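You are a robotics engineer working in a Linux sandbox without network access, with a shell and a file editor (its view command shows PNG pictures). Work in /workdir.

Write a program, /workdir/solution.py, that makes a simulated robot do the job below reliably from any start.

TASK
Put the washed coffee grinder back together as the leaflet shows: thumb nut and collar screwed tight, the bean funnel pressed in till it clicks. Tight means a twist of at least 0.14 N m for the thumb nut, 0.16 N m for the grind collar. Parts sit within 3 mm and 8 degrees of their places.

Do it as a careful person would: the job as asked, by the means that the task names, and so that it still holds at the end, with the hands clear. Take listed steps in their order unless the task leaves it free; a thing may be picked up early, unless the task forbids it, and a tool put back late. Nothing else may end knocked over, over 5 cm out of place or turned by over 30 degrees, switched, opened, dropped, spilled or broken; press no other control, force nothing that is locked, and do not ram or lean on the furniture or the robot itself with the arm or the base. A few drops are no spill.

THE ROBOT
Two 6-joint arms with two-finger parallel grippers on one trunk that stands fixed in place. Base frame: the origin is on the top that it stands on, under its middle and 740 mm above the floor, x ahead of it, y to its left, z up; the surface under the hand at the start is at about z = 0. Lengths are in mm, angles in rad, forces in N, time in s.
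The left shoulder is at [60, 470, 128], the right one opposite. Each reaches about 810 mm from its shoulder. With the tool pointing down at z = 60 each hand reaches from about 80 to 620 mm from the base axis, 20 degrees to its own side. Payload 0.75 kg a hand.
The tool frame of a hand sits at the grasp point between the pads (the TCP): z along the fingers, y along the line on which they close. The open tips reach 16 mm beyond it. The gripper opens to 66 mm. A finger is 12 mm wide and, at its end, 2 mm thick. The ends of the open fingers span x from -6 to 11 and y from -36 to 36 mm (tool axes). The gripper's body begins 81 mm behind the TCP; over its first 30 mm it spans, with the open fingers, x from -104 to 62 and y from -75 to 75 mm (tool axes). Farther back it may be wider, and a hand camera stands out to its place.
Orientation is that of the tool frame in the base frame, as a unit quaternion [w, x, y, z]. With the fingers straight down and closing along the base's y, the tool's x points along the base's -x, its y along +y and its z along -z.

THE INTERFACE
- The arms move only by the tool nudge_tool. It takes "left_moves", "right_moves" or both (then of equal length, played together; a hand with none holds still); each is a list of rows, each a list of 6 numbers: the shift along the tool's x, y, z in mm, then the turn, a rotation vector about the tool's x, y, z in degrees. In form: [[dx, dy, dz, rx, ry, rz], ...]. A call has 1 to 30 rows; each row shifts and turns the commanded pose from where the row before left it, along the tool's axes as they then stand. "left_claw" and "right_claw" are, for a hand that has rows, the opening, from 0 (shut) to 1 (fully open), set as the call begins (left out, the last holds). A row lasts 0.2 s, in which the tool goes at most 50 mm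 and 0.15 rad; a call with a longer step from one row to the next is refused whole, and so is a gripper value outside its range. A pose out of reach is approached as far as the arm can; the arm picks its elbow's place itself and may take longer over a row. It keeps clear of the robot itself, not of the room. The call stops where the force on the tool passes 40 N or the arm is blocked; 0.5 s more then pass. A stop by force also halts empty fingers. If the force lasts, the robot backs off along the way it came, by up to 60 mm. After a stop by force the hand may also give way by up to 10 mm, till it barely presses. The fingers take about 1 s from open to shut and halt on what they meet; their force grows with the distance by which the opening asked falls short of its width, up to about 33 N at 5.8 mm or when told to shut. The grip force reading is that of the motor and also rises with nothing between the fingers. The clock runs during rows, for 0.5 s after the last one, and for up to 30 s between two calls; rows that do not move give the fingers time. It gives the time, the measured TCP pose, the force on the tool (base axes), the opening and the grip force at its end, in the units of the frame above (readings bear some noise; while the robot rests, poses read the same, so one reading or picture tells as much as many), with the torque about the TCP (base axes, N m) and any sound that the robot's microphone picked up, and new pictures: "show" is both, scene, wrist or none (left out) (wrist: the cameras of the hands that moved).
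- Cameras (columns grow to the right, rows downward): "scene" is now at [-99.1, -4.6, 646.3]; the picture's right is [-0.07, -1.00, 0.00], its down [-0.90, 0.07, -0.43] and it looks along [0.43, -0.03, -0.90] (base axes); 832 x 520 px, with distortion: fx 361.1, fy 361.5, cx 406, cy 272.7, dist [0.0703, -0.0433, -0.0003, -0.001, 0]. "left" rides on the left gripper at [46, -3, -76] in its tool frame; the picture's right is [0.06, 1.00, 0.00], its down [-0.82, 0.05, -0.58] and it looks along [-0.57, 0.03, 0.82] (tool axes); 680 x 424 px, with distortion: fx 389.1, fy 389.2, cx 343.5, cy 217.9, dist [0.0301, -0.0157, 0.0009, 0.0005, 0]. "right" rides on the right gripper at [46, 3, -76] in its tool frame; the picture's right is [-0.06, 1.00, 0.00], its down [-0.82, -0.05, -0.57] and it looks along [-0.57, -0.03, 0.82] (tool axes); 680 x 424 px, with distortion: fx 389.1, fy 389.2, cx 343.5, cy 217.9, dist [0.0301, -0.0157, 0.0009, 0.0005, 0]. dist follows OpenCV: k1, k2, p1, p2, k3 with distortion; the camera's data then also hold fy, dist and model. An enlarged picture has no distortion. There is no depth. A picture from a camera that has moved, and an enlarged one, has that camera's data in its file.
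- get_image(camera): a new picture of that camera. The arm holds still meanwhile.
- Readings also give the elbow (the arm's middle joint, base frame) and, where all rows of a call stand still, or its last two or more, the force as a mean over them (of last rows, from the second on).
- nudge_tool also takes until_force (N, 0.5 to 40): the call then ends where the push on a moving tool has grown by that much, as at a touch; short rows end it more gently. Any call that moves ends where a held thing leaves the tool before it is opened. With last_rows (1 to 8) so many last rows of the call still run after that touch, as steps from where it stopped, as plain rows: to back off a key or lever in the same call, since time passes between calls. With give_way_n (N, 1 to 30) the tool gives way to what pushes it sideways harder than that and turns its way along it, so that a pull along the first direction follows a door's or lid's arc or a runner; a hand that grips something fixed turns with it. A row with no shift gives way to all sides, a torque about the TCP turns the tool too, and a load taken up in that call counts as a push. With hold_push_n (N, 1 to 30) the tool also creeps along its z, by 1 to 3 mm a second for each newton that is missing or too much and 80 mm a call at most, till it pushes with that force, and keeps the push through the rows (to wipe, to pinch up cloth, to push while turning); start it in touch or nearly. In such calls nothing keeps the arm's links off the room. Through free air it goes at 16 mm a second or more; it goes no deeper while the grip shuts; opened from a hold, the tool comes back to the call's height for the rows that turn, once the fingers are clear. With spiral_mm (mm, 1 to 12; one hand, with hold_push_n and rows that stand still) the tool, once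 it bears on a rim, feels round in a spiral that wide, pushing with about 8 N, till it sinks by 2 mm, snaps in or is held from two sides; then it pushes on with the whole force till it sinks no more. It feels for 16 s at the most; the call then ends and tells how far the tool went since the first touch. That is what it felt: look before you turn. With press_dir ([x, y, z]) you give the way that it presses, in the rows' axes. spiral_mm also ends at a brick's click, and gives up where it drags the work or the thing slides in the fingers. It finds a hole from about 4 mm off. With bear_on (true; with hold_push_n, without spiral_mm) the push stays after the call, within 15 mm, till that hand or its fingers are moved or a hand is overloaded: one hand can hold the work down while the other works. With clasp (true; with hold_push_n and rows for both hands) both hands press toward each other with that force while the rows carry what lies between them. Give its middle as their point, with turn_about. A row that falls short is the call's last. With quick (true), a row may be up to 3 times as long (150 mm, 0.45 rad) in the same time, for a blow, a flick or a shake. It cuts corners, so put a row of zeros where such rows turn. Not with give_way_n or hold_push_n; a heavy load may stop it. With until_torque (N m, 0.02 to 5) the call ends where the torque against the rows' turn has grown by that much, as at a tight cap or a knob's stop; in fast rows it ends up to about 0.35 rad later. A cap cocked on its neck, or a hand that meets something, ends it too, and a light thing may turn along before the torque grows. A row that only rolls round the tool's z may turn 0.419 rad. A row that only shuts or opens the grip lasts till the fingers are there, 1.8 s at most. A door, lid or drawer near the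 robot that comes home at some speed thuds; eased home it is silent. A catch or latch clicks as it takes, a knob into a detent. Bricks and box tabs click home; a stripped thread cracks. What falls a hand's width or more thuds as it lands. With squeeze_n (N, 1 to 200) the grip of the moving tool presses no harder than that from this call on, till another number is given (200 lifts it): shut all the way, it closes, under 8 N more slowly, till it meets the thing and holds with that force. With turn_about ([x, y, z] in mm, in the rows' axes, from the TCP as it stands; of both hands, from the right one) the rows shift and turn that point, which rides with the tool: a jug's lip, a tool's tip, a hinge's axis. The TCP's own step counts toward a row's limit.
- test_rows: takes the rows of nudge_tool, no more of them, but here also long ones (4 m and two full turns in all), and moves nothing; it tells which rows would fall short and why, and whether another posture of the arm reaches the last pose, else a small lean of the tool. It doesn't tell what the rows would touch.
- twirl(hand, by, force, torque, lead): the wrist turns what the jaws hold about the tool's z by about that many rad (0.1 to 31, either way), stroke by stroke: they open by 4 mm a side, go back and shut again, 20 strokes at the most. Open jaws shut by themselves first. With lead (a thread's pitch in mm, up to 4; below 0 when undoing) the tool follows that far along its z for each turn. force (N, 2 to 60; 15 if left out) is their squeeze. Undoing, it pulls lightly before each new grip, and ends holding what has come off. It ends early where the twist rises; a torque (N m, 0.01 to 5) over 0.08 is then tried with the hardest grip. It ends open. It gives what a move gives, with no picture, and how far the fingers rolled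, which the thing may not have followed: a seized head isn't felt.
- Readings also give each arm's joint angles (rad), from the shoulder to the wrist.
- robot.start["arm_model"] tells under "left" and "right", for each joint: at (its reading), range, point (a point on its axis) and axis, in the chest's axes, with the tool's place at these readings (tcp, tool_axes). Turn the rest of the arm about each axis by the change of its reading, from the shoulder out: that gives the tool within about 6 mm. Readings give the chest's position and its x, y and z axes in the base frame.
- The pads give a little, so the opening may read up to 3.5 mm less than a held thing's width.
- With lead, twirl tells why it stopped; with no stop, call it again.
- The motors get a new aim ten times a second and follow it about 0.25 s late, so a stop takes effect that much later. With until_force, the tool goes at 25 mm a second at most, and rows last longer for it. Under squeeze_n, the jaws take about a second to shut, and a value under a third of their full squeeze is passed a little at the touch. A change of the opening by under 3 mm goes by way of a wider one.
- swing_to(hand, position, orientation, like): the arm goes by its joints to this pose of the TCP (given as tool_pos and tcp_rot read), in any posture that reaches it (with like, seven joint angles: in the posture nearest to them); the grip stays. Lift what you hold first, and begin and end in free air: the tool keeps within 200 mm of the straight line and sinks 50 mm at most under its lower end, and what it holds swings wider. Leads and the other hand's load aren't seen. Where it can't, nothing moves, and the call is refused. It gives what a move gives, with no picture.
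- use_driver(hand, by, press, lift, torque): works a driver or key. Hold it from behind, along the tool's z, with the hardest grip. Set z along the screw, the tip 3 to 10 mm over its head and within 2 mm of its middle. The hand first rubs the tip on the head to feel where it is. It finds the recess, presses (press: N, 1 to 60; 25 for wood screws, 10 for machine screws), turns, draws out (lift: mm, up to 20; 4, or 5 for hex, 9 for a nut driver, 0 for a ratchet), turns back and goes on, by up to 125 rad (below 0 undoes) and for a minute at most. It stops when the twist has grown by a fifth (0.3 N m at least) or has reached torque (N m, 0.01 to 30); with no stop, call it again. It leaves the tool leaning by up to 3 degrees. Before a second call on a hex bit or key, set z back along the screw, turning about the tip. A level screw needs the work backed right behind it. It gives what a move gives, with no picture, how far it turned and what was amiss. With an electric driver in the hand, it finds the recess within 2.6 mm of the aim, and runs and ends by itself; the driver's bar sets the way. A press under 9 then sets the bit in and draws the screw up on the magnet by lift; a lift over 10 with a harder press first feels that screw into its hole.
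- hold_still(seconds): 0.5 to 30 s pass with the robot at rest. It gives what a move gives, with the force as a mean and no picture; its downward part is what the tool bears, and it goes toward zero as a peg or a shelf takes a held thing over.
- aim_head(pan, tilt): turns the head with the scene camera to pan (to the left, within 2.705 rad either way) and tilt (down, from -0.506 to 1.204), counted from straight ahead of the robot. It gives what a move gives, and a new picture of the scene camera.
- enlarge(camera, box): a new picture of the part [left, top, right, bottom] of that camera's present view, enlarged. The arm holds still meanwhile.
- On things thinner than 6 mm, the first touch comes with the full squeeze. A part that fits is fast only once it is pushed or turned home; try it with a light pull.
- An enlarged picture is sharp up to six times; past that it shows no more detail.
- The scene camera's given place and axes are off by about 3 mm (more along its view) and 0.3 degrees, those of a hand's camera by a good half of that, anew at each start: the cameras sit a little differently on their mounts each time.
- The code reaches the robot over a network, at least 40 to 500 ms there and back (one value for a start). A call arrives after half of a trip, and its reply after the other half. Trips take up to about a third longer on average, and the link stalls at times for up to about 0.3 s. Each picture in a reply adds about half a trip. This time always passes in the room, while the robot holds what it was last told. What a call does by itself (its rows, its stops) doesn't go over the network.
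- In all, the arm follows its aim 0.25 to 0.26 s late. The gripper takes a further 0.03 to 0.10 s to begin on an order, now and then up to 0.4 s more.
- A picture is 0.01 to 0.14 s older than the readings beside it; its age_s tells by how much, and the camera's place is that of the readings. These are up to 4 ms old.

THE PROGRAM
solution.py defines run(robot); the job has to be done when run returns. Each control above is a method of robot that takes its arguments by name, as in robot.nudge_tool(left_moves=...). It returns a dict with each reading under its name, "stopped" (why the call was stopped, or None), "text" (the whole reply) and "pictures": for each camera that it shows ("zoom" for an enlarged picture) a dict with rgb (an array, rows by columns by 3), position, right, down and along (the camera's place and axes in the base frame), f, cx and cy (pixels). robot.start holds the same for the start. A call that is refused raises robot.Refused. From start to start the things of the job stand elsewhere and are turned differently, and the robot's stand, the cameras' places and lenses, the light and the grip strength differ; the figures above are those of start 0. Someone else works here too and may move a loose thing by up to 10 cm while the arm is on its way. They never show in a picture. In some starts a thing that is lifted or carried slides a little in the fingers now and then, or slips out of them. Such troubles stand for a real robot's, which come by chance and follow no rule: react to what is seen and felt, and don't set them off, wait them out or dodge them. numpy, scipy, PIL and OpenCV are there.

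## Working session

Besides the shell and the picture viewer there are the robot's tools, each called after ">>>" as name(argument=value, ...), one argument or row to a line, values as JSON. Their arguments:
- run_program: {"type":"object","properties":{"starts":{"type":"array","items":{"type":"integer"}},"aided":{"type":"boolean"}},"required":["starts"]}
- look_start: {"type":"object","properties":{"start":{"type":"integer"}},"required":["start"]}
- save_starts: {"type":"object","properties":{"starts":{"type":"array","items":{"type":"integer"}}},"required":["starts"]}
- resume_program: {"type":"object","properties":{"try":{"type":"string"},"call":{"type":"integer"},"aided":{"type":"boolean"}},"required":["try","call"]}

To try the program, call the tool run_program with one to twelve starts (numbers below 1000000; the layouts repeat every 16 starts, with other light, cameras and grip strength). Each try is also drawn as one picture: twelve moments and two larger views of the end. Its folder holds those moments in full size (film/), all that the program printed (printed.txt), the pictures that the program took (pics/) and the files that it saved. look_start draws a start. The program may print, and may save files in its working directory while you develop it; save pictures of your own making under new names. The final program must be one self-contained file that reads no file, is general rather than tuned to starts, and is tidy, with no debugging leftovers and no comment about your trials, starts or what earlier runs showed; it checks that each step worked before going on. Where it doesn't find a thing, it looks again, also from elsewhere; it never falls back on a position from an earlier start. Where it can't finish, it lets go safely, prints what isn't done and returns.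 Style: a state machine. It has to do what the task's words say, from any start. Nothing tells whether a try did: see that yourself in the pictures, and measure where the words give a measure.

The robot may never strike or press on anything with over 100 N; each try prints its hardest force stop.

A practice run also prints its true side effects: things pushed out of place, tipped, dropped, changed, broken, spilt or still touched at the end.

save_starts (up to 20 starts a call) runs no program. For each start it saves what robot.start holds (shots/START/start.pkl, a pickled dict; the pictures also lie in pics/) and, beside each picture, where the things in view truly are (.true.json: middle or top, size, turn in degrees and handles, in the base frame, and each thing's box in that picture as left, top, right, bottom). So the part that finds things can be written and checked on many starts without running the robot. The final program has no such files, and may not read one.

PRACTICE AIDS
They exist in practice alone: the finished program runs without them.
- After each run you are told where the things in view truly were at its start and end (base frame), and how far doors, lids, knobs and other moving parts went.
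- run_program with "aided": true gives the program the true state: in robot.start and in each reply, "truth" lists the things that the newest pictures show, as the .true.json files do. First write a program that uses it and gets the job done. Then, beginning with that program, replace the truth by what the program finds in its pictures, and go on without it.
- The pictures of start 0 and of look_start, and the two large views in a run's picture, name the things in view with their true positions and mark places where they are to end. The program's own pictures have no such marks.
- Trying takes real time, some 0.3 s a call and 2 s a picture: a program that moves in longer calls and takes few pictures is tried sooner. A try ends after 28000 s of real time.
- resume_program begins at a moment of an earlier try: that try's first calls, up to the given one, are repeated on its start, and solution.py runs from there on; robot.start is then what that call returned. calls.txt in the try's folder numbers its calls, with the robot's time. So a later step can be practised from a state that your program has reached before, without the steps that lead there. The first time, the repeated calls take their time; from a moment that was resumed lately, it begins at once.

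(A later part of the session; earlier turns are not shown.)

```bash
cd /workdir; cat src/h_plan.py src/j_job.py
```

```text
# ---------------------------------------------------------------- choosing grips and ways

FINGERTIP = np.array([(-1.3, 0, 15.5), (8.6, 0, 15.5)])
FINGER = np.array([[(-1.3, 0, 15.5), (8.6, 0, 15.5), (8.6, 2, 15.5), (-1.3, 2, 15.5)],
                   [(-15.3, 3.6, -25), (16.5, 4.3, -25), (16.7, 19.2, -25), (-15.3, 19.2, -25)],
                   [(-30, 5, -62), (30, 5, -62), (30, 29, -62), (-30, 29, -62)]])
PAD = (3.6, 0, 11)
POLE = Group(post(55, 0, 35), rod(np.zeros(3), np.array([-130.0, 0, 600]), 28))
ARM_BASE = Group(post(105, 0, 25), post(75, 0, 150))


def grid_points(xs, ys, zs, pitch):
    axes = [np.linspace(a, b, int((b - a) / pitch) + 2) if b > a else [a] for a, b in (xs, ys, zs)]
    return np.stack(np.meshgrid(*axes), -1).reshape(-1, 3)


@functools.lru_cache(256)
def hand_points(gap, above=15.5):
    """Points all over a hand with its fingers `gap` apart, from `above` on its z upward."""
    finger = np.vstack([np.linspace(a, b, 5).reshape(-1, 3) for a, b in zip(FINGER, FINGER[1:])])
    finger = finger[finger[:, 2] <= above] + (0, gap / 2, 0)
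    rail, *rest = [grid_points(*b, pitch) for b, pitch in zip(HAND_BOXES, (22, 26, 45, 30))]
    rail[:, 0] *= np.interp(np.abs(rail[:, 1]), (20, 75), (1, 0.65))
    return np.vstack([rail, *rest, finger, finger * (1, -1, 1)])


def part_points(part):
    rim = part.radius * np.c_[np.cos(TURNS[::2]), np.sin(TURNS[::2]), np.zeros(12)]
    return np.vstack([rim, rim + (0, 0, part.height), rim / 2])


def raised(at, by):
    return shift(0, 0, by) @ at


def about(point, turn):
    """A rotation, given as a vector, about a point."""
    return shift(*point) @ from_twist(np.r_[0, 0, 0, turn]) @ shift(*np.negative(point))


def cheapest(options):
    return sorted((option for option in options if option[0] < np.inf), key=lambda option: option[0])


class Grip:
    """The tool's pose in a part's frame.

    It leans about the line on which the fingers close.  Where room is short it also stands
    askew to the part, which then squares itself up between the closing fingers.
    """

    def __init__(self, part, hold, turn, lean, skew):
        self.hold, self.lean, self.skew = hold, lean, np.array([skew[0], 0, skew[1]])
        self.opening = min(FULL_GAP, hold.width + 2 * part.spare + 50 * norm(skew))
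        self.rise = part.height - hold.tips + 10
        tool = downward(turn, lean)
        x, y, _ = apply(rot_z(turn), (*hold.spot, 0)) - apply(tool, PAD)
        self.square = shift(x, y, hold.tips - apply(tool, FINGERTIP)[:, 2].min()) @ tool
        self.pose = self.square @ about(PAD, self.skew)
        self.cost = 2.5 * lean ** 2 + 0.5 * (lean < 0) + 4 * norm(skew)


def all_grips(part):
    return [Grip(part, hold, turn, lean, skew) for hold in part.holds for turn in hold.turns
            for lean in hold.leans for skew in hold.skews]


class Room:
    """What an arm has to keep clear of."""

    def __init__(self, rig, arm, without=()):
        self.rig, self.arm = rig, arm
        self.solids = [(thing.hull, inv(rig.where(thing)), thing.radius) for thing in rig.carrier
                       if thing not in without and not rig.in_hand(thing)]
        self.solids += [(POLE, np.eye(4), 170)] + [(ARM_BASE, shift(*-a.shoulder[:2], 0), 110)
                                                   for a in rig.arms]
        self.wall = max([620] + [rig.where(t)[0, 3] + min(t.radius, 100) + 20 for t in rig.carrier])

    def distances(self, points, most=60.0):
        found = np.minimum(most, self.wall - points[:, 0])
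        for hull, back, radius in self.solids:
            local = apply(back, points)
            near = np.hypot(local[:, 0], local[:, 1]) < radius + most
            if near.any():
                found[near] = np.minimum(found[near], hull.distance(local[near]))
        return found

    def clearance(self, postures, points, floor=0.0):
        """The least room, over some joint angles, for the forearm and points that ride on the tool."""
        cloud = []
        for q in postures:
            elbow, tool = self.arm.links(q + self.rig.belief[self.arm.side])
            forearm = np.linspace(apply(tool, (0, 0, -HAND_LENGTH)), elbow, 8)[:6] - (0, 0, 35)
            cloud += [apply(tool, points), forearm]
        cloud = np.vstack(cloud)
        return min(self.distances(cloud).min(), cloud[:, 2].min() - floor)

    def strain(self, q):
        """How awkward a posture is for the arm; infinite out of its range."""
        wrist = apply(self.arm.forward(q), (0, 0, -HAND_LENGTH)) - self.arm.shoulder
        if not in_range(q) or norm(wrist[:2]) < 140:
            return np.inf
        edge = np.minimum(q - JOINT_LOW, JOINT_HIGH - q).clip(None, 0.3) / 0.3
        return 0.5 * q[3] ** 2 + 0.04 * q[5] ** 2 + ((1 - edge) ** 2).sum()

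    def cost(self, tools, points, wanted=25):
        """How awkward and tight the worst of some tool poses is."""
        postures = [self.rig.joints_for(self.arm, tool) for tool in tools]
        if not all(map(in_range, postures)):
            return np.inf
        room = self.clearance(postures, points, floor=-wanted)
        tight = 3 * max(0, 1 - room / wanted) ** 2 + 0.5 * max(0, 10 - room) if room > 3 else np.inf
        return max(map(self.strain, postures)) + tight

    def way_to(self, goal, points):
        """Joint angles to pass on the way to `goal`, well clear of everything; None if none."""
        start = self.arm.joints

        def clear(a, b):
            count = int(np.abs(b - a) @ [500, 500, 400, 250, 250, 100] / 22) + 2
            return self.clearance(np.linspace(a, b, count), points)

        ends = [min(30, clear(q, q) - 2) for q in (start, goal)]
        if clear(start, goal) >= min(ends):
            return [goal]
        rng, best = np.random.default_rng(0), (-np.inf, None)
        for attempt in range(120):
            bold = 0.15 + attempt / 150
            vias = [start + share * (goal - start) + bold * rng.normal([0, -0.7, 0.1, 0, 0.2, 0],
                                                                       [0.3, 0.5, 0.7, 0, 0.5, 0])
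                    for share in sorted(rng.uniform([0, 0.5], [0.5, 1]))]
            if max(map(self.strain, vias)) == np.inf:
                continue
            room = np.inf
            for a, b, need in zip([start, *vias], [*vias, goal], (ends[0], 30, ends[1])):
                room = min(room, clear(a, b) - need)
                if room < best[0]:
                    break
            if room > best[0]:
                best = room, [*vias, goal]
            if room >= 0:
                break
        return best[1] if best[0] > -min(12, min(ends) / 2) else None

    def viewpoints(self, spots, distance, near=None):
        """Tool poses from which the hand's camera sees some spots, cheapest first: (cost, pose)."""
        arm, middle, options = self.arm, spots.mean(0), []
        lens, points = self.rig.lenses[arm], hand_points(FULL_GAP)
        lens.blockers = [Group(*[(hull, inv(back)) for hull, back, _ in self.solids])]
        for swing in np.arange(-4, 5) * 0.3:
            for lean in np.array([-24, -12, 0, 12, 24]) * DEG:
                for away in distance * np.array([1, 1.3, 1.7]):
                    tool = downward(arm.heading(middle) + swing, lean)
                    camera = tool @ self.rig.belief[arm.side, "camera"]
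                    move = shift(*(middle - apply(camera, (0, -0.15 * away, away))))
                    cost = self.cost([move @ tool], points, wanted=45) + away / distance + lean ** 2
                    if cost < np.inf:
                        lens.pose = move @ camera
                        cost += 5 * (1 - lens.sees(spots).mean())
                        if near is not None:
                            cost += 0.5 * norm(to_twist(inv(near) @ tool)[3:])
                        options.append((cost, move @ tool))
        return cheapest(options)


def take_cost(room, grip, at):
    return room.cost([at @ grip.pose, raised(at @ grip.pose, grip.rise)], hand_points(grip.opening))


def seat_options(room, part, grip_pose, width):
    """Ways to hold a part over its seat, cheapest first: (cost, the part's turn)."""
    body, points = room.rig.where(BODY), hand_points(min(FULL_GAP, width + 8), above=-20)
    turns = np.arange(0, 2 * PI - 0.01, part.period) if part.period else TURNS
    return cheapest((room.cost([body @ part.seat_at(z, turn) @ grip_pose
                                for z in (part.release, part.approach)], points, wanted=15), turn)
                    for turn in turns)


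def rest_options(room, grip, spot):
    """Ways to hold a part on a spot of the table, cheapest first: (cost, the part's pose)."""
    facing = room.arm.heading(spot[:3, 3]) - np.arctan2(-grip.square[0, 1], grip.square[1, 1])
    poses = [spot @ rot_z(facing + turn) for turn in np.arange(-3, 4) * PI / 6]
    return cheapest((room.cost([at @ grip.square, raised(at @ grip.square, grip.rise)],
                               hand_points(grip.opening)), at) for at in poses)


class Planner:
    """Chooses how one part gets to its seat: at once, or by way of a handier spot."""

    def __init__(self, rig, part):
        self.rig, self.part, self.grips = rig, part, all_grips(part)
        self.rooms = {arm: Room(rig, arm, [part]) for arm in rig.arms}
        self.seatings = {}

    def takes(self, at):
        """Ways to take the part where it stands at a pose, cheapest first: (cost, arm, grip)."""
        return cheapest((take_cost(room, grip, at) + grip.cost, arm, grip)
                        for arm, room in self.rooms.items() for grip in self.grips)

    def seat_cost(self, arm, grip):
        period = self.part.period
        key = arm, grip.hold, grip.lean, period and round(yaw_of(grip.square @ rot_x(PI)) % period, 2)
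        if key not in self.seatings:
            options = grip.hold.seats and seat_options(self.rooms[arm], self.part, grip.square, grip.hold.width)
            self.seatings[key] = options[0][0] if options else np.inf
        return self.seatings[key]

    def direct(self, at):
        return cheapest((cost + self.seat_cost(arm, grip), arm, grip, None) for cost, arm, grip in self.takes(at))

    def free_spots(self):
        room, points = self.rooms[self.rig.arms[0]], part_points(self.part)
        spots = [shift(x, y, 0) for x in range(110, 480, 40) for y in range(-280, 281, 40)]
        return [spot for spot in spots if room.distances(apply(spot, points)).min() > 32]

    def relays(self, at):
        takes = {}
        for take in self.takes(at):
            takes.setdefault((take[1], take[2].hold, take[2].lean), take)
        lasts = cheapest((self.seat_cost(arm, grip) + grip.cost, arm, grip)
                         for arm in self.rig.arms for grip in self.grips)
        legs, keyed = [], self.part.period == 2 * PI
        for _, placer, last in lasts[:1]:
            for spot in self.free_spots():
                for second, _ in rest_options(self.rooms[placer], last, spot)[:1]:
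                    firsts = ([(cost + more, arm, grip, rest)
                               for more, rest in rest_options(self.rooms[arm], grip, spot)[:7 if keyed else 1]]
                              for cost, arm, grip in takes.values())
                    legs += [(leg[0] + second, leg) for leg in next(filter(None, firsts), [])]
        return cheapest((then[0] + first / 2, arm, grip, rest)
                        for _, (first, arm, grip, rest) in cheapest(legs)[:30 if keyed else 6]
                        for then in self.direct(rest)[:1])

    def options(self, relay_cost):
        """All the ways, cheapest first: (cost, arm, grip, resting pose or None)."""
        at = self.rig.where(self.part)
        options = self.direct(at)
        if not options or options[0][0] > relay_cost:
            options += [(cost + relay_cost, *rest) for cost, *rest in self.relays(at)]
        return cheapest(options)


# ---------------------------------------------------------------- the job

def standing(sideways, turn=0.0):
    """Covariance of the pose of something that stands flat."""
    return spread([sideways, sideways, 0.1], np.array([0.05, 0.05, turn + 0.01]))


class Job:
    """The state machine: every state is a method that returns the next one."""

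    def __init__(self, robot):
        self.rig = Rig(robot)
        self.todo = list(PARTS)
        self.arm = self.grip = self.rest = None
        self.turn, self.tries = 0.0, 0

    @property
    def part(self):
        return self.todo[0]

    def run(self):
        state = self.survey
        while state:
            state = state()

    # Ways through the room.

    def within_reach(self, arm, tool):
        """The pose drawn toward the shoulder as far as the arm needs it to be."""
        inward = unit((arm.shoulder - tool[:3, 3]) * (1, 1, 0))
        for step in range(0, 200, 10):
            pulled = shift(*(inward * step)) @ tool
            if in_range(self.rig.joints_for(arm, pulled)):
                return pulled
        raise Trouble("a pose is out of reach")

    def travel(self, arm, tool):
        rig, load = self.rig, self.rig.held(arm)
        points = hand_points(arm.gap)
        if load:
            points = np.vstack([points, apply(rig.belief[load], part_points(load))])
        way = Room(rig, arm).way_to(rig.joints_for(arm, tool), points)
        if way is None:
            raise Trouble("there is no clear way")
        if not rig.drive(arm, way):
            raise Trouble("the arm was stopped on its way")

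    def park(self, arm):
        tool = shift(*arm.shoulder[:2], 0) @ shift(200, -50 * arm.sign, 300) @ downward(-0.2 * arm.sign)
        if norm(self.rig.tool(arm)[:3, 3] - tool[:3, 3]) > 40:
            self.travel(arm, tool)

    def use(self, arm):
        for other in self.rig.arms:
            if other is not arm:
                self.park(other)
        self.arm = arm

    # States.

    def calibrate(self):
        """Each hand looks at its fingers and at the grinder, to learn where it truly is."""
        rig = self.rig
        for arm in rig.arms:
            self.use(arm)
            shaft = apply(rig.where(BODY), (SHAFT_X, 0, 260))
            for swing, back in ((0.0, 130), (0.7 * arm.sign, 100)):
                facing = arm.heading(shaft) - swing
                self.travel(arm, self.within_reach(arm, shift(*shaft) @ rot_z(facing) @ shift(-back, 0, 0)
                                                   @ downward(0)))
                view = rig.hand_view(arm)
                rig.check_camera(arm, view)
                if not rig.locate(view, BODY):
                    raise Trouble("the grinder is not where it was seen")
                rig.set_gap(arm, 36)
        return self.choose

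    def choose(self):
        if not self.todo:
            return self.finish
        options = Planner(self.rig, self.part).options(1.2)
        if not options:
            raise Trouble("no hand can take the " + self.part.name)
        _, arm, self.grip, self.rest = options[0]
        self.use(arm)
        self.tries = 0
        return self.approach

    def grasp_pose(self, rise=0.0):
        return raised(self.rig.where(self.part) @ self.grip.pose, rise)

    def approach(self):
        rig, arm, part, grip = self.rig, self.arm, self.part, self.grip
        rig.set_gap(arm, grip.opening)
        self.travel(arm, self.within_reach(arm, self.grasp_pose(105 - grip.tips)))
        view = rig.hand_view(arm)
        rig.check_camera(arm, view)
        if not rig.locate(view, part):
            raise Trouble("the " + part.name + " is not where it was seen")
        return self.take

    def take(self):
        rig, arm, part, grip = self.rig, self.arm, self.part, self.grip
        self.travel(arm, self.grasp_pose(grip.rise))
        if not rig.locate(rig.hand_view(arm), part):
            raise Trouble("the " + part.name + " is not where it was seen")
        spot = inv(grip.pose)[:3, 3]
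        rig.settle(arm, self.grasp_pose(grip.rise - 3), PAD, level=1.2, height=3)
        rig.settle(arm, self.grasp_pose(), PAD, level=1.2, height=0.9)
        rig.set_gap(arm, 0, part.squeeze)
        if not self.gripping():
            raise Trouble("the fingers did not close on the " + part.name)
        rig.hand_over(part, arm, spread([1, 0.7, 0.7], [1, 1.5, 2 if part.period else 0.01], grip.pose))
        rig.belief.values[part] = shift(0, spot[1] - rig.belief[part][1, 3], 0) @ rig.belief[part]
        rig.slide(arm, self.within_reach(arm, raised(rig.tool(arm), 30)), pace=15)
        self.look_in_hand()
        return self.carry if self.rest is None else self.set_down

    def set_down(self):
        rig, arm, part = self.rig, self.arm, self.part
        self.travel(arm, self.within_reach(arm, raised(self.rest @ inv(rig.belief[part]), 30)))
        self.look_in_hand()
        rig.settle(arm, raised(self.rest @ inv(rig.belief[part]), 5), level=3, height=2)
        rig.slide(arm, raised(self.rest @ inv(rig.belief[part]), -1.5), pace=4, free=False)
        rig.set_gap(arm, self.grip.opening)
        at = rig.where(part)
        rig.note(part, shift(at[0, 3], at[1, 3], 0) @ rot_z(yaw_of(at)), standing(2, 3 if part.period else 0))
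        rig.slide(arm, self.within_reach(arm, raised(rig.tool(arm), self.grip.rise + 15)))
        if not rig.locate(rig.hand_view(arm), part):
            raise Trouble("the " + part.name + " does not stand where it was put")
        return self.choose

    def look_in_hand(self):
        """Checks that the part is still held, and how it now lies between the fingers."""
        rig, arm, part = self.rig, self.arm, self.part
        view = rig.hand_view(arm)
        pads = inv(rig.belief[part]) @ shift(*PAD)
        rig.belief.loosen(part, spread([0.3, 0.1, 0.3], [0.2, 0.5, 0.2], pads))
        play = spread([3, 0.5, 3], [1.5, 8, 1.5], pads) + spread(0, [0, 0, 3 if part.period else 0])
        if not (self.gripping() and rig.follow(view, part, play, 0.25)):
            raise Trouble("the " + part.name + " is not in the hand")
        return view

    def gripping(self):
        return -4.5 < self.arm.gap - self.grip.width < 2.5

    def seat_pose(self, height, x=0.0, y=0.0):
        """The tool's pose that has the held part over its seat at a height, shifted by x and y."""
        rig, part = self.rig, self.part
        return rig.where(BODY) @ shift(x, y, 0) @ part.seat_at(height, self.turn) @ inv(rig.belief[part])

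    def offset(self):
        """Where the part is from its seat: x, y, and its height in the grinder's frame."""
        at = inv(self.rig.where(BODY)) @ self.rig.where(self.part)
        return at[:3, 3] - self.part.seat[:3, 3] * (1, 1, 0)

    def carry(self):
        rig, arm, part = self.rig, self.arm, self.part
        options = seat_options(Room(rig, arm, [part]), part, inv(rig.belief[part]), self.grip.width)
        if not options:
            raise Trouble("the " + part.name + " cannot be put in as it is held")
        self.turn = options[0][1]
        self.travel(arm, self.seat_pose(part.approach, part.standoff))
        return self.align

    def sight(self):
        view = self.look_in_hand()
        if not self.rig.locate(view, BODY, 0.3):
            raise Trouble("the grinder is not where it was seen")

    def align(self):
        rig, arm, part = self.rig, self.arm, self.part
        self.sight()
        foot = rig.belief[part][:3, 3]
        rig.settle(arm, self.seat_pose(part.entry + 9, part.standoff), foot, level=2, height=3, tries=2, pace=8)
        self.sight()
        rig.settle(arm, self.seat_pose(part.entry + 5), rig.belief[part][:3, 3], level=0.6, height=2.5, tries=8)
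        return self.insert

    def lower(self, lowest):
        """Lowers the held part toward a height, rocking it where it catches; False if it stays stuck."""
        rig, arm = self.rig, self.arm
        height, stalls = self.offset()[2], 0
        while height > lowest + (2.5 if stalls else 1):
            if stalls > 3:
                return False
            goal = max(lowest - 1 - stalls, height - 7)
            if stalls:
                ring = [(0.7 + 0.8 * stalls) * np.array([np.cos(a), np.sin(a)]) for a in np.arange(12) * PI / 3]
                path = [rig.joints_for(arm, self.seat_pose(goal, *aside)) for aside in ring + [(0, 0)]]
            else:
                path = rig.straight(arm, self.seat_pose(goal))
            if not rig.drive(arm, path, pace=4, free=False):
                raise Trouble("the arm was stopped")
            before, height = height, self.offset()[2]
            stalls = 0 if before - height > 2.5 else stalls + 1
        return True

    def insert(self):
        part = self.part
        if not self.lower(part.release):
            return self.blocked
        return self.start_thread if part.torque else self.let_go

    def blocked(self):
        rig, arm, part = self.rig, self.arm, self.part
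        self.tries += 1
        if self.tries > 3:
            raise Trouble("the " + part.name + " does not go in")
        rig.slide(arm, raised(rig.tool(arm), part.entry + 8 - self.offset()[2]), pace=4)
        rig.belief.loosen(part, spread(1.5, [3, 3, 3 if part.period else 0]))
        return self.align

    def sweep(self, step):
        """Joint angles that swing the hand about the screwed part, for as far as it can go."""
        rig, arm, grip = self.rig, self.arm, self.grip
        room, at, path = Room(rig, arm, [self.part]), rig.where(self.part), [arm.joints]
        points = hand_points(min(FULL_GAP, grip.width + 10), above=-20)
        turn = yaw_of(inv(at) @ rig.tool(arm) @ inv(grip.pose))
        while True:
            tool = at @ rot_z(turn + step * len(path)) @ grip.pose
            q = rig.joints_for(arm, tool)
            if abs(q[5] - path[-1][5]) > 1 or not in_range(q) or room.clearance([tool], points) < 9:
                return path[1:]
            path.append(q)

    def start_thread(self):
        rig, part = self.rig, self.part
        rig.note(part, part.seat_at(self.offset()[2] - 1), spread([0.2, 0.2, 1.5], [0.5, 0.5, 0.01]), BODY)
        return self.screw

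    def screw(self):
        """Turns the part down its thread by one stroke."""
        rig, arm, part = self.rig, self.arm, self.part
        path = self.sweep(-0.11)
        if path and not rig.drive(arm, path, free=False, until_torque=part.torque + 0.06):
            return self.tighten
        return self.regrip

    def regrip(self):
        rig, arm, part = self.rig, self.arm, self.part
        rig.set_gap(arm, self.grip.width + 12)
        path = self.sweep(0.11)
        if not path or not rig.drive(arm, path):
            raise Trouble("the hand cannot turn back")
        turn = yaw_of(inv(rig.where(part)) @ rig.tool(arm) @ inv(self.grip.pose))
        view = rig.hand_view(arm)
        rig.belief.loosen(part, spread([0.05, 0.05, 0.7], [0.1, 0.1, 0]))
        rig.locate(view, BODY, 0.3)
        rig.locate(view, part, 0.3)
        rig.settle(arm, rig.where(part) @ rot_z(turn) @ self.grip.pose, PAD, level=0.8, height=1.5, tries=3)
        rig.set_gap(arm, 0)
        return self.screw

    def tighten(self):
        return self.let_go

    def let_go(self):
        rig, arm, part = self.rig, self.arm, self.part
        rig.set_gap(arm, self.grip.width + 7)
        top = inv(rig.where(BODY)) @ rig.where(part)
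        rig.note(part, part.seat @ rot_z(self.turn), spread([0.6, 0.6, 3], [2, 2, 3 if part.period else 0]), BODY)
        rig.slide(arm, self.within_reach(arm, raised(rig.tool(arm), self.grip.rise + 5)), pace=8)
        return self.check

    def check(self):
        rig, arm, part = self.rig, self.arm, self.part
        view = rig.hand_view(arm)
        rig.locate(view, BODY, 0.3)
        rig.locate(view, part, 0.3)
        self.todo.pop(0)
        return self.choose

    def finish(self):
        for arm in self.rig.arms:
            self.park(arm)


def run(robot):
    Job(robot).run()
```

```bash
cd /workdir; for f in dev lay x4 x6 vis rep t7 t8 plan1 mont; do echo "#### $f"; cat work/$f.py; done
```

```text
#### dev


# ================= DEV HARNESS =================
import pickle, traceback, functools
np.set_printoptions(precision=2,suppress=True,linewidth=200)
def tw(T):
    v=to_twist(T);return np.r_[v[:3],v[3:]/DEG]
def truth_pose(t):
    return shift(t['centre'][0],t['centre'][1],t['foot_top_z'][0])@rot_z((t['yaw']+90*(t['name'] in('leaflet','grinder body')))*DEG)
class Spy:
    def __init__(s,robot):
        s.robot=robot;s.start=robot.start;s.Refused=robot.Refused;s.log=[];s.truth={};s.n=0;s.t=0;s.keep('start',{},s.start)
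    def keep(s,name,k,r):
        s.seen=[t['name'] for t in r.get('truth',[])]
        for t in r.get('truth',[]): s.truth[t['name']]=t
        s.t=r.get('time',s.t)
        e={a:b for a,b in r.items() if a not in('pictures','text')}
        e['pictures']={c:{a:(b if a!='rgb' else int(np.asarray(b).sum())) for a,b in p.items()} for c,p in r.get('pictures',{}).items()}
        s.log.append((name,k,e))
        odd={a:b for a,b in r.items() if not a.startswith(('left_','right_','chest','head')) and 'allow a turn' not in a and a!='taken' and a not in('pictures','text','time','truth','arm_model') and (a!='stopped' or b)}
        if odd and s.n: say('   !!',name,{a:b for a,b in odd.items() if not a.startswith('stopped in')})
    def __getattr__(s,name):
        def f(**k):
            s.n+=1
            try: r=getattr(s.robot,name)(**k)
            except s.Refused as e: s.log.append((name,k,str(e)));say('REFUSED',e);raise
            s.keep(name,k,r);return r
        return f
SPY=None
TRACE=open('trace.txt','w')
def say(*a): print('#%d %.0fs'%(SPY.n,SPY.t),*a,file=TRACE,flush=True)
_fit=Rig.fit
def fit_(s,view,shape,place,slack=0.,**k):
    guess=place();cov=s.belief.scatter(lambda:inv(view.camera())@place())+spread(.15,.1)+slack
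    fit=_fit(s,view,shape,place,slack,**k)
    name=next((t.name for t in s.carrier if t.shape is shape),'fingers')
    d=tw(inv(guess)@fit.pose)
    if not(name=='fingers' and fit.support>.6): say('   fit',name,'wide' if np.any(slack) else '','%.2f n%d s%.0f'%(fit.support,fit.count,fit.surprise),np.round(d,1))
    SPY.log.append(('fit',dict(n=SPY.n,name=name,sum=int(view.rgb.sum()),cam=view.pose,guess=guess,cov=cov,wide=bool(np.any(slack)),pose=fit.pose,support=fit.support,
        things={t.name:s.where(t) for t in s.carrier},held=[t.name for t,c in s.carrier.items() if isinstance(c,Arm)],tools={a.side:(s.tool(a),a.gap) for a in s.arms},truth=dict(SPY.truth),seen=SPY.seen),None))
    return fit
Rig.fit=fit_
def traced(cls,name,after):
    f=getattr(cls,name)
    @functools.wraps(f)
    def g(s,*a,**k):
        r=f(s,*a,**k);after(s,r,*a,**k);return r
    setattr(cls,name,g)
traced(Rig,'set_gap',lambda s,r,arm,gap,*a,**k:say('   gap',round(gap,1),'->',arm.gap,s.reply[arm.side+'_gripper_force']))
JOB=None
def tell(j,part):
    t=SPY.truth.get(part.name);b=SPY.truth.get('grinder body')
    if t and b and part.name in SPY.seen: say('   TRUTH',part.name,np.array(t['centre'][:2])-b['centre'][:2]-part.seat[:2,3],t['foot_top_z'],'yaw',t['yaw'],'tilt',t['tilt'])
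def survey_truth(j):
    rig=j.rig
    rig.scene_view()
    def take():
        for th in [BODY,LEAFLET]+PARTS:
            if th.name not in SPY.truth: continue
            P=truth_pose(SPY.truth[th.name])
            if th in PARTS and P[2,3]>8:
                rig.note(th,inv(rig.where(BODY))@P,spread(.6,[1,1,.1]),BODY)
                if th in j.todo: j.todo.remove(th)
            else: rig.note(th,P,standing(2,2 if th in(BODY,LEAFLET) or th.period else 0))
    take()
    for arm in rig.arms: j.park(arm)
    rig.call('aim_head',pan=0.,tilt=.97);rig.head=View(rig.reply['pictures']['scene']).pose
    take()
    j.todo=[p for p in j.todo if p in rig.carrier and not set(p.name.replace('funnel lid','lid').split())&set(SKIP)]
    return j.calibrate
SKIP=[]
def job_run(j):
    state=j.survey
    while state:
        if state.__name__=='approach': say('=====',j.part.name,j.arm.side,'lean',round(j.grip.lean/DEG),'rest',None if j.rest is None else j.rest[:2,3])
        else: say('--',state.__name__)
        part=j.todo[0] if j.todo else None
        name=state.__name__
        try: state=state()
        except Trouble as e:
            say('TROUBLE',e);j.nt=getattr(j,'nt',0)+1
            if j.nt>4 or 'RECOVER' not in globals(): raise
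            state=RECOVER(j);continue
        if name=='calibrate':
            for a in j.rig.arms: say(a.side,'dq',j.rig.belief[a.side]*1e3,'cam',tw(j.rig.belief[a.side,'camera']))
        if name=='align': say('   aligned',j.offset())
        if name=='check': say('   seated',j.rig.belief[part][:3,3]-part.seat[:3,3]*(1,1,0),'tilt %.1f'%(tilt_of(j.rig.belief[part])/DEG));tell(j,part)
def run(robot):
    global SPY,JOB
    SPY=Spy(robot);JOB=Job(SPY)
    try: job_run(JOB)
    except Exception: print(traceback.format_exc()[-1500:])
    if type(robot).__name__!='Replay': pickle.dump(SPY.log,open('log.pkl','wb'))

_drive=Rig.drive
DRIVES=[]
def drive(s,arm,path,pace=45,free=True,**o):
    q0,sag=arm.joints,arm.sag
    o.pop('tell',0);r=_drive(s,arm,path,pace,free,**o)
    SPY.log.append(('drive',dict(side=arm.side,q0=q0,goal=path[-1],aim=arm.aim,sag=sag,q=arm.joints,free=free,ok=r,held=getattr(s.held(arm),'name',None)),None))
    if not free and s.held(arm): say('   push',len(path),JOB.offset(),'F',s.reply[arm.side+'_ft_force'],'gap',arm.gap)
    return r
Rig.drive=drive
#### lay
LAYOUTS={0: {'dosing cup': (71, 110), 'grounds chute': (210, 274), 'sweeper wheel': (120, -42), 'cone burr': (430, 129), 'ring burr': (529, -30), 'silicone seal': (293, 287), 'finger guard': (167, -240), 'funnel lid': (367, -463), 'thumb nut': (106, 323), 'grind collar': (424, 274), 'bean funnel': (398, -214), 'grinder body': (325, -10), 'leaflet': (588, 276)}, 1: {'dosing cup': (197, -231), 'grounds chute': (526, 22), 'sweeper wheel': (252, 242), 'cone burr': (197, -142), 'ring burr': (242, 426), 'silicone seal': (256, 344), 'finger guard': (508, -133), 'funnel lid': (490, -345), 'thumb nut': (338, 321), 'grind collar': (412, 170), 'bean funnel': (343, -158), 'grinder body': (325, 40), 'leaflet':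 (588, 320)}, 2: {'dosing cup': (124, -65), 'grounds chute': (207, 467), 'sweeper wheel': (51, 272), 'cone burr': (425, 255), 'ring burr': (316, 248), 'silicone seal': (411, 386), 'finger guard': (241, -254), 'funnel lid': (471, -316), 'thumb nut': (148, 205), 'grind collar': (151, 79), 'bean funnel': (378, -82), 'grinder body': (325, 90), 'leaflet': (573, 402)}, 3: {'dosing cup': (339, -276), 'grounds chute': (297, 204), 'sweeper wheel': (64, 300), 'cone burr': (115, 201), 'ring burr': (403, 85), 'silicone seal': (218, 411), 'finger guard': (203, -315), 'funnel lid': (196, -144), 'thumb nut': (248, 330), 'grind collar': (323, 301), 'bean funnel': (424, -127), 'grinder body': (225, 40), 'leaflet': (499, 340)}, 4: {'dosing cup': (454, -151), 'grounds chute': (459, 175), 'sweeper wheel': (495, 292), 'cone burr': (175, 322), 'ring burr': (213, 128), 'silicone seal': (275, 384), 'finger guard': (248, -295), 'funnel lid': (366, -338), 'thumb nut': (144, 219), 'grind collar': (346, 279), 'bean funnel': (327, -127), 'grinder body': (375, 40)}, 5: {'dosing cup': (237, -198), 'grounds chute': (62, 93), 'sweeper wheel': (386, 349), 'cone burr': (231, 163), 'ring burr': (273, 360), 'silicone seal': (264, 436), 'finger guard': (167, -294), 'funnel lid': (413, -288), 'thumb nut': (136, 358), 'grind collar': (289, 241), 'bean funnel': (358, -116), 'grinder body': (275, 40), 'leaflet': (533, 333)}, 6: {'dosing cup': (209, -197), 'grounds chute': (321, 90), 'sweeper wheel': (213, -13), 'cone burr': (474, 263), 'ring burr': (454, 333), 'silicone seal': (328, 206), 'finger guard': (570, -214), 'funnel lid': (447, -482), 'thumb nut': (175, 252), 'grind collar': (425, 74), 'bean funnel': (338, -289), 'grinder body': (375, -60)}, 7: {'dosing cup': (345, -242), 'grounds chute': (473, 176), 'sweeper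 wheel': (494, 303), 'cone burr': (365, 178), 'ring burr': (347, 86), 'silicone seal': (269, 332), 'finger guard': (200, -274), 'funnel lid': (330, -505), 'thumb nut': (395, 237), 'grind collar': (134, 64), 'bean funnel': (485, -269), 'grinder body': (375, -60)}, 8: {'dosing cup': (613, -140), 'grounds chute': (417, 69), 'sweeper wheel': (460, 210), 'cone burr': (189, 60), 'ring burr': (234, 220), 'silicone seal': (373, 353), 'finger guard': (207, -270), 'funnel lid': (470, -462), 'thumb nut': (179, -27), 'grind collar': (307, 74), 'bean funnel': (441, -273), 'grinder body': (375, -60), 'leaflet': (625, 140)}, 9: {'dosing cup': (195, -129), 'grounds chute': (181, 281), 'sweeper wheel': (346, 352), 'cone burr': (195, 390), 'ring burr': (260, 436), 'silicone seal': (272, 235), 'finger guard': (326, -193), 'funnel lid': (467, -346), 'thumb nut': (369, 240), 'grind collar': (434, 360), 'bean funnel': (489, -75), 'grinder body': (325, 90), 'leaflet': (599, 390)}, 10: {'dosing cup': (268, -103), 'grounds chute': (423, 232), 'sweeper wheel': (437, 387), 'cone burr': (60, 201), 'ring burr': (345, 221), 'silicone seal': (346, 365), 'finger guard': (140, -208), 'funnel lid': (379, -254), 'thumb nut': (230, 320), 'grind collar': (226, 226), 'bean funnel': (562, -165), 'grinder body': (325, 40), 'leaflet': (584, 377)}, 11: {'dosing cup': (182, -301), 'grounds chute': (347, 143), 'sweeper wheel': (393, 76), 'cone burr': (140, 340), 'ring burr': (371, 350), 'silicone seal': (288, 210), 'finger guard': (220, -398), 'funnel lid': (399, -406), 'thumb nut': (20, 141), 'grind collar': (189, 193), 'bean funnel': (465, -225), 'grinder body': (275, -60), 'leaflet': (549, 240)}, 12: {'dosing cup': (107, -126), 'grounds chute': (360, 102), 'sweeper wheel': (142, 58), 'cone burr': (348, 335), 'ring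 burr': (434, 131), 'silicone seal': (153, 303), 'finger guard': (267, -363), 'funnel lid': (461, -258), 'thumb nut': (282, 184), 'grind collar': (424, 304), 'bean funnel': (236, -213), 'grinder body': (325, -60), 'leaflet': (599, 240)}, 13: {'dosing cup': (277, -315), 'grounds chute': (577, -21), 'sweeper wheel': (138, -47), 'cone burr': (491, 79), 'ring burr': (377, 69), 'silicone seal': (305, 167), 'finger guard': (320, -220), 'funnel lid': (448, -526), 'thumb nut': (503, 276), 'grind collar': (262, 305), 'bean funnel': (474, -293), 'grinder body': (375, -60), 'leaflet': (637, 300)}, 14: {'dosing cup': (170, -68), 'grounds chute': (401, 447), 'sweeper wheel': (442, 168), 'cone burr': (207, 270), 'ring burr': (291, 252), 'silicone seal': (176, 346), 'finger guard': (255, -227), 'funnel lid': (483, -315), 'thumb nut': (285, 184), 'grind collar': (443, 261), 'bean funnel': (535, -135), 'grinder body': (375, 40)}, 15: {'dosing cup': (153, -165), 'grounds chute': (94, 197), 'sweeper wheel': (278, 327), 'cone burr': (258, 250), 'ring burr': (313, 122), 'silicone seal': (214, 118), 'finger guard': (250, -319), 'funnel lid': (431, -395), 'thumb nut': (87, -62), 'grind collar': (464, -57), 'bean funnel': (440, -203), 'grinder body': (275, -10), 'leaflet': (522, 357)}}
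@functools.lru_cache(None)
def layout():
    return max(LAYOUTS,key=lambda i:sum(n in SPY.truth and abs(SPY.truth[n]['centre'][0]-c[0])+abs(SPY.truth[n]['centre'][1]-c[1])<6 for n,c in LAYOUTS[i].items()))
#### x4
PLAN={9:'cup chute wheel cone nut',5:'cup chute',10:'cup chute wheel cone nut ring',2:'cup chute wheel cone',11:'cup chute wheel cone nut',4:'cup chute wheel cone',15:'cup chute wheel cone nut collar',7:'cup chute wheel cone nut'}
def survey(j):
    SKIP.extend(PLAN.get(layout(),'').split())
    return survey_truth(j)
Job.survey=survey
def RECOVER(j):
    rig,arm,part=j.rig,j.arm,j.part
    if rig.held(arm) and j.gripping() and rig.where(part)[2,3]>40: raise Trouble('still held')
    rig.set_gap(arm,66);rig.slide(arm,j.within_reach(arm,raised(rig.tool(arm),60)));rig.carrier.pop(part);j.park(arm)
    rig.scene_view();t=SPY.truth[part.name];say('refound',t['centre'],t['tilt'],t['foot_top_z'])
    if t['tilt']>10: raise Trouble('tipped')
    rig.note(part,truth_pose(t),standing(2,2 if part.period else 0))
    return j.choose
def mom(j):
    rig,arm=j.rig,j.arm
    return 'M',rig.reply[arm.side+'_moment'],'F',rig.reply[arm.side+'_ft_force'],'lag',np.round((arm.aim-arm.joints)*1e3),'gap',arm.gap
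_screw=Job.screw
def screw(j):
    tell(j,j.part);q=j.arm.joints;j.ns=getattr(j,'ns',0)+1
    if j.ns>24: return j.let_go
    r=_screw(j);say('   stroke %.2f'%(j.arm.joints[5]-q[5]),j.offset(),*mom(j));return r
Job.screw=screw
def tighten(j):
    rig,arm,part=j.rig,j.arm,j.part
    rig.hand_view(arm);tell(j,part);say(*mom(j))
    t=SPY.truth[part.name]['foot_top_z'][0]
    if part is NUT and t>187.5:
        say('false stop');return j.regrip
    full=j.sweep(-.04)
    for k in range(min(len(full),3 if layout() in(5,9,11) else 8)):
        rig.drive(arm,[full[k]],free=False,show='wrist');tell(j,part);say('   more',k,'roll %.3f'%arm.joints[5],*mom(j))
    j.ns=0
    return j.let_go
Job.tighten=tighten
_blocked=Job.blocked
def blocked(j):
    rig,arm=j.rig,j.arm
    say('BLOCKED',j.offset());j.sight();tell(j,j.part);say(j.offset())
    if j.part is COLLAR: return j.start_thread
    if j.part in(FUNNEL,GUARD,LID): return j.let_go
    return _blocked(j)
Job.blocked=blocked
_insert=Job.insert
def insert(j):
    rig,arm,part=j.rig,j.arm,j.part
    if part is NUT:
        if j.lower(193): return j.start_thread
    if part in(COLLAR,FUNNEL,GUARD,LID):
        goal=h=j.offset()[2]
        while h-goal<(16 if part is FUNNEL else 7):
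            goal=min(goal-3,h-5);rig.slide(arm,j.seat_pose(goal),pace=3,free=False);h=j.offset()[2]
        return j.blocked
    return _insert(j)
Job.insert=insert
_check=Job.check
def check(j):
    part=j.part;r=_check(j);t=SPY.truth[part.name]
    if part is COLLAR:
        dz=t['foot_top_z'][0]-167
        for p in(SEAL,FUNNEL,GUARD,LID):
            p.seat=raised(p.seat,dz);p.entry+=dz;p.release+=dz;p.approach+=dz
    return r
Job.check=check
#### x6
def survey(j):
    rig=j.rig
    for arm in rig.arms: j.park(arm)
    rig.aim_head(0.,.97)
    rig.wide_view(grid_points((-20,680),(-600,600),(0,60),100))
    for th in [BODY,LEAFLET]+PARTS:
        if th.name in SPY.truth: rig.note(th,truth_pose(SPY.truth[th.name]),standing(2,2))
    if layout() not in (0,1,3,13,15): return None
    j.calibrate()
    for arm in rig.arms:
        j.use(arm)
        spots=apply(rig.where(BODY),grid_points((135,230),(-70,70),(10,10),30))
        o=Room(rig,arm).viewpoints(spots,250);say(arm.side,len(o),o[:1])
        if o:
            rig.set_gap(arm,66);j.travel(arm,o[0][1]);v=rig.hand_view(arm);rig.locate(v,BODY,.3)
Job.survey=survey
#### vis
import sys,glob
sys.path.insert(0,'/workdir/work')
from dat import *
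_src=''.join(open(f).read() for f in sorted(glob.glob('/workdir/src/[a-z]_*.py')))
exec(compile(_src,'src','exec'))
np.set_printoptions(precision=2,suppress=True,linewidth=200)
def overlay(view,items,scale=1,gap=7,txt=None):
    im=np.ascontiguousarray(view.rgb[:,:,::-1])
    im=(255*(im/255.)**0.65).astype(np.uint8)
    if scale!=1: im=cv2.resize(im,None,fx=scale,fy=scale,interpolation=cv2.INTER_CUBIC)
    for k,(shape,at) in enumerate(items):
        e=visible_edges(view,shape,at,gap=gap,most=3000)
        if not len(e): continue
        px,_=drawn(view,e,at)
        for p in (px+0.5)*scale-0.5: cv2.circle(im,(int(p[0]*16),int(p[1]*16)),16,[(0,0,255),(255,0,0),(255,0,255),(0,255,255)][k%4],-1,cv2.LINE_AA,4)
    if txt: cv2.putText(im,txt,(5,22),0,.7,(0,255,255),2)
    return im
def tw(T):
    v=to_twist(T);return np.r_[v[:3],v[3:]/DEG]
def truth_pose(t): return shift(t['centre'][0],t['centre'][1],t['foot_top_z'][0])@rot_z(t['yaw']*DEG)
import json
def pic(path):
    d=json.load(open(path+'.json'));d['rgb']=cv2.imread(path+'.png')[:,:,::-1].copy();return d
#### rep
from vis import *
import os
class Replay:
    """Plays back the replies of a run, whatever is asked."""
    class Refused(Exception): pass
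    def __init__(s,run):
        s.dir=glob.glob(f'/workdir/runs/{run}')[0];s.full=pickle.load(open(s.dir+'/log.pkl','rb'))
        s.log=[e for e in s.full if e[0] not in('fit','drive')];s.i=0
        s.files=sorted(glob.glob(s.dir+'/pics/*.png'));s.truth={}
        s.start=s.reply(0)
    def reply(s,i):
        r=dict(s.log[i][2]);r['pictures']={c:dict(p) for c,p in r['pictures'].items()}
        for c,p in r['pictures'].items():
            p['rgb']=s.picture(p['rgb'],c,i)
        for t in r.get('truth',[]): s.truth[t['name']]=t
        return r
    def picture(s,total,cam='',near=0):
        fs=sorted([f for f in s.files if f.endswith(cam+'.png')],key=lambda f:abs(int(os.path.basename(f).split('_')[0])-near))
        for f in fs:
            im=cv2.imread(f)[:,:,::-1]
            if int(im.sum())==total: return im.copy()
        raise KeyError(total)
    def __getattr__(s,name):
        def f(**k):
            s.i+=1
            while s.log[s.i][0]!=name: s.reply(s.i);s.i+=1
            return s.reply(s.i)
        return f
    def fits(s): return [e[1] for e in s.full if e[0]=='fit']
    def view(s,f):
        for name,k,r in s.log[:f['n']+1][::-1]:
            for c,p in (r.get('pictures',{}) if isinstance(r,dict) else {}).items():
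                if p['rgb']==f['sum']:
                    v=View({**p,'rgb':s.picture(f['sum'],c,f['n'])});v.pose=f['cam'];v.name=c;return v
def true_pose(t): return truth_pose(t)@rot_z(PI/2*(t['name'] in('leaflet','grinder body')))
THINGS={t.name:t for t in [BODY,LEAFLET]+PARTS}
#### t7
from rep import *
TABLE=grid_points((-20,680),(-600,600),(0,60),100)
def survey_views(run,zoom=2.5):
    R=Replay(run);rig=Rig(R)
    rig.aim_head(0,.97);w=rig.wide_view(TABLE,zoom);return R,rig,w
if __name__=='__main__':
    R,rig,w=survey_views(sys.argv[1]);cv2.imwrite('work/m1.png',w.rgb[:,:,::-1]);print(w.rgb.shape)
#### t8
from t7 import *
import time
def colour(view,part,at):
    px=view.project(apply(at,part_points(part)*[.9,.9,1])).astype(np.int32)
    mid=px.mean(0);far=(mid+(px-mid)*1.8).astype(np.int32)
    lo=np.maximum(far.min(0),0);hi=far.max(0)+1
    patch=view.rgb[lo[1]:hi[1],lo[0]:hi[0]].astype(float)+4
    m=np.zeros(patch.shape[:2],np.uint8);cv2.fillConvexPoly(m,cv2.convexHull(px-lo),1)
    if not m.any() or m.all(): return np.zeros(3)
    table=np.percentile(patch[m==0],70,axis=0)
    c=np.log(patch[m==1]/table)
    return np.array([np.percentile(c.mean(1),35),np.percentile(c[:,0]-c[:,1],70),np.percentile(c[:,1]-c[:,2],70)])
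for run in sys.argv[1:]:
    R,rig,w=survey_views(run);t=time.time()
    T={**{n:None for n in ()},**R.truth}
    for th in (BODY,LEAFLET):
        if th.name in T: rig.note(th,true_pose(T[th.name]),standing(2,2))
    rig.prepare(w)
    g=grid_points((0,660),(-580,580),(10,10),9.9);g=g[w.sees(g)]
    g=g[Room(rig,rig.arms[0]).distances(g)>12]
    busy=cv2.blur(w.slopes(3).max(0),(25,25));px=w.project(g).astype(int)
    g=g[busy[px[:,1],px[:,0]]>0.3]
    cells=np.unique(np.round(g[:,:2]/55),axis=0)*55
    w.blockers=[];print(run,len(g),'cells',len(cells),'%.1fs'%(time.time()-t))
    for p in PARTS:
        t=time.time();cov=standing(12,4 if p is CHUTE else 0)
        props=sorted((x for c in cells for turn in (TURNS if p is CHUTE else [0]) for x in proposals(w,p.shape,shift(*c,0)@rot_z(turn),cov)),key=lambda x:-x[0])
        keep=[]
        for sc,at in props:
            if sum(norm(at[:2,3]-k[1][:2,3])<12 for k in keep)<(3 if p is CHUTE else 1): keep.append((sc,at))
            if len(keep)>5: break
        out=[]
        for sc,at in keep:
            f=refine(w,p.shape,at,standing(3,6 if p is CHUTE else 0),reaches=(5,3,2,1.5))
            near=min(T,key=lambda n:norm(f.pose[:2,3]-T[n]['centre'][:2]));d=norm(f.pose[:2,3]-T[near]['centre'][:2])
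            out.append((f.support,'%.2f/%.2f %s%d%s'%(f.support,sc,'*' if near==p.name else near.split()[0][:4]+near.split()[-1][:2],d,colour(w,p,f.pose).round(1) if near==p.name and d<15 else '')))
        print('  %-14s'%p.name,' | '.join(o[1] for o in sorted(out)[::-1][:4]),'%.1fs'%(time.time()-t))
#### plan1
from vis import *
import json,time
class Fake:
    def __init__(s,n): s.start=pickle.load(open(f'/workdir/shots/{n}/start.pkl','rb'))
def rig_for(n):
    rig=Rig(Fake(n));T={t['name']:t for t in json.load(open(f'/workdir/shots/{n}/pics/000_scene.true.json'))['things']}
    for th in [BODY,LEAFLET]+PARTS:
        if th.name not in T: print('missing',n,th.name);continue
        P=truth_pose(T[th.name])
        rig.note(th,P@rot_z(PI/2) if th in(BODY,LEAFLET) else P,spread(1,1))
    return rig
if __name__=='__main__':
  for n in range(16):
    rig=rig_for(n);out=[];t=time.time()
    for p in PARTS:
        if p in rig.carrier:
            o=grip_options(rig,p,rig.where(p),rig.arms,lambda room,g:best_placing(room,p,g)[0])
            out.append('%s:%s'%(p.name.split()[-1][:3],'NONE    ' if not o else '%s%3d %3.1f'%(o[0][1].side[0],round(np.degrees(np.arcsin(o[0][2][2,0]))*-1),o[0][0])))
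        rig.note(p,p.seat,spread(1,1),BODY)
    print(n,' '.join(out),'%.0fs'%(time.time()-t))
#### mont
import sys,cv2,numpy as np
def mont(files,cols,out,scale=1.0):
    ims=[cv2.imread(f) if isinstance(f,str) else f for f in files]
    h=max(i.shape[0] for i in ims); w=max(i.shape[1] for i in ims)
    rows=(len(ims)+cols-1)//cols
    M=np.zeros((rows*h,cols*w,3),np.uint8)
    for k,i in enumerate(ims):
        M[(k//cols)*h:(k//cols)*h+i.shape[0],(k%cols)*w:(k%cols)*w+i.shape[1]]=i
    if scale!=1: M=cv2.resize(M,None,fx=scale,fy=scale,interpolation=cv2.INTER_AREA if scale<1 else cv2.INTER_CUBIC)
    cv2.imwrite(out,M)
if __name__=='__main__':
    mont(sys.argv[4:],int(sys.argv[2]),sys.argv[1],float(sys.argv[3]))
```

```bash
cd /workdir/work; ls ../runs | tail -30; cd /workdir; python work/t7.py 012_start16
```

```text
007_start1
007_start2
008_start2
008_start5
008_start9
009_start2
009_start5
009_start9
010_start2
010_start5
010_start9
011_start10
011_start11
011_start2
011_start4
011_start5
011_start7
011_start9
012_start16
012_start17
012_start18
012_start19
012_start20
012_start21
012_start22
012_start23
012_start24
012_start25
012_start29
012_start31
(840, 2080, 3)
```

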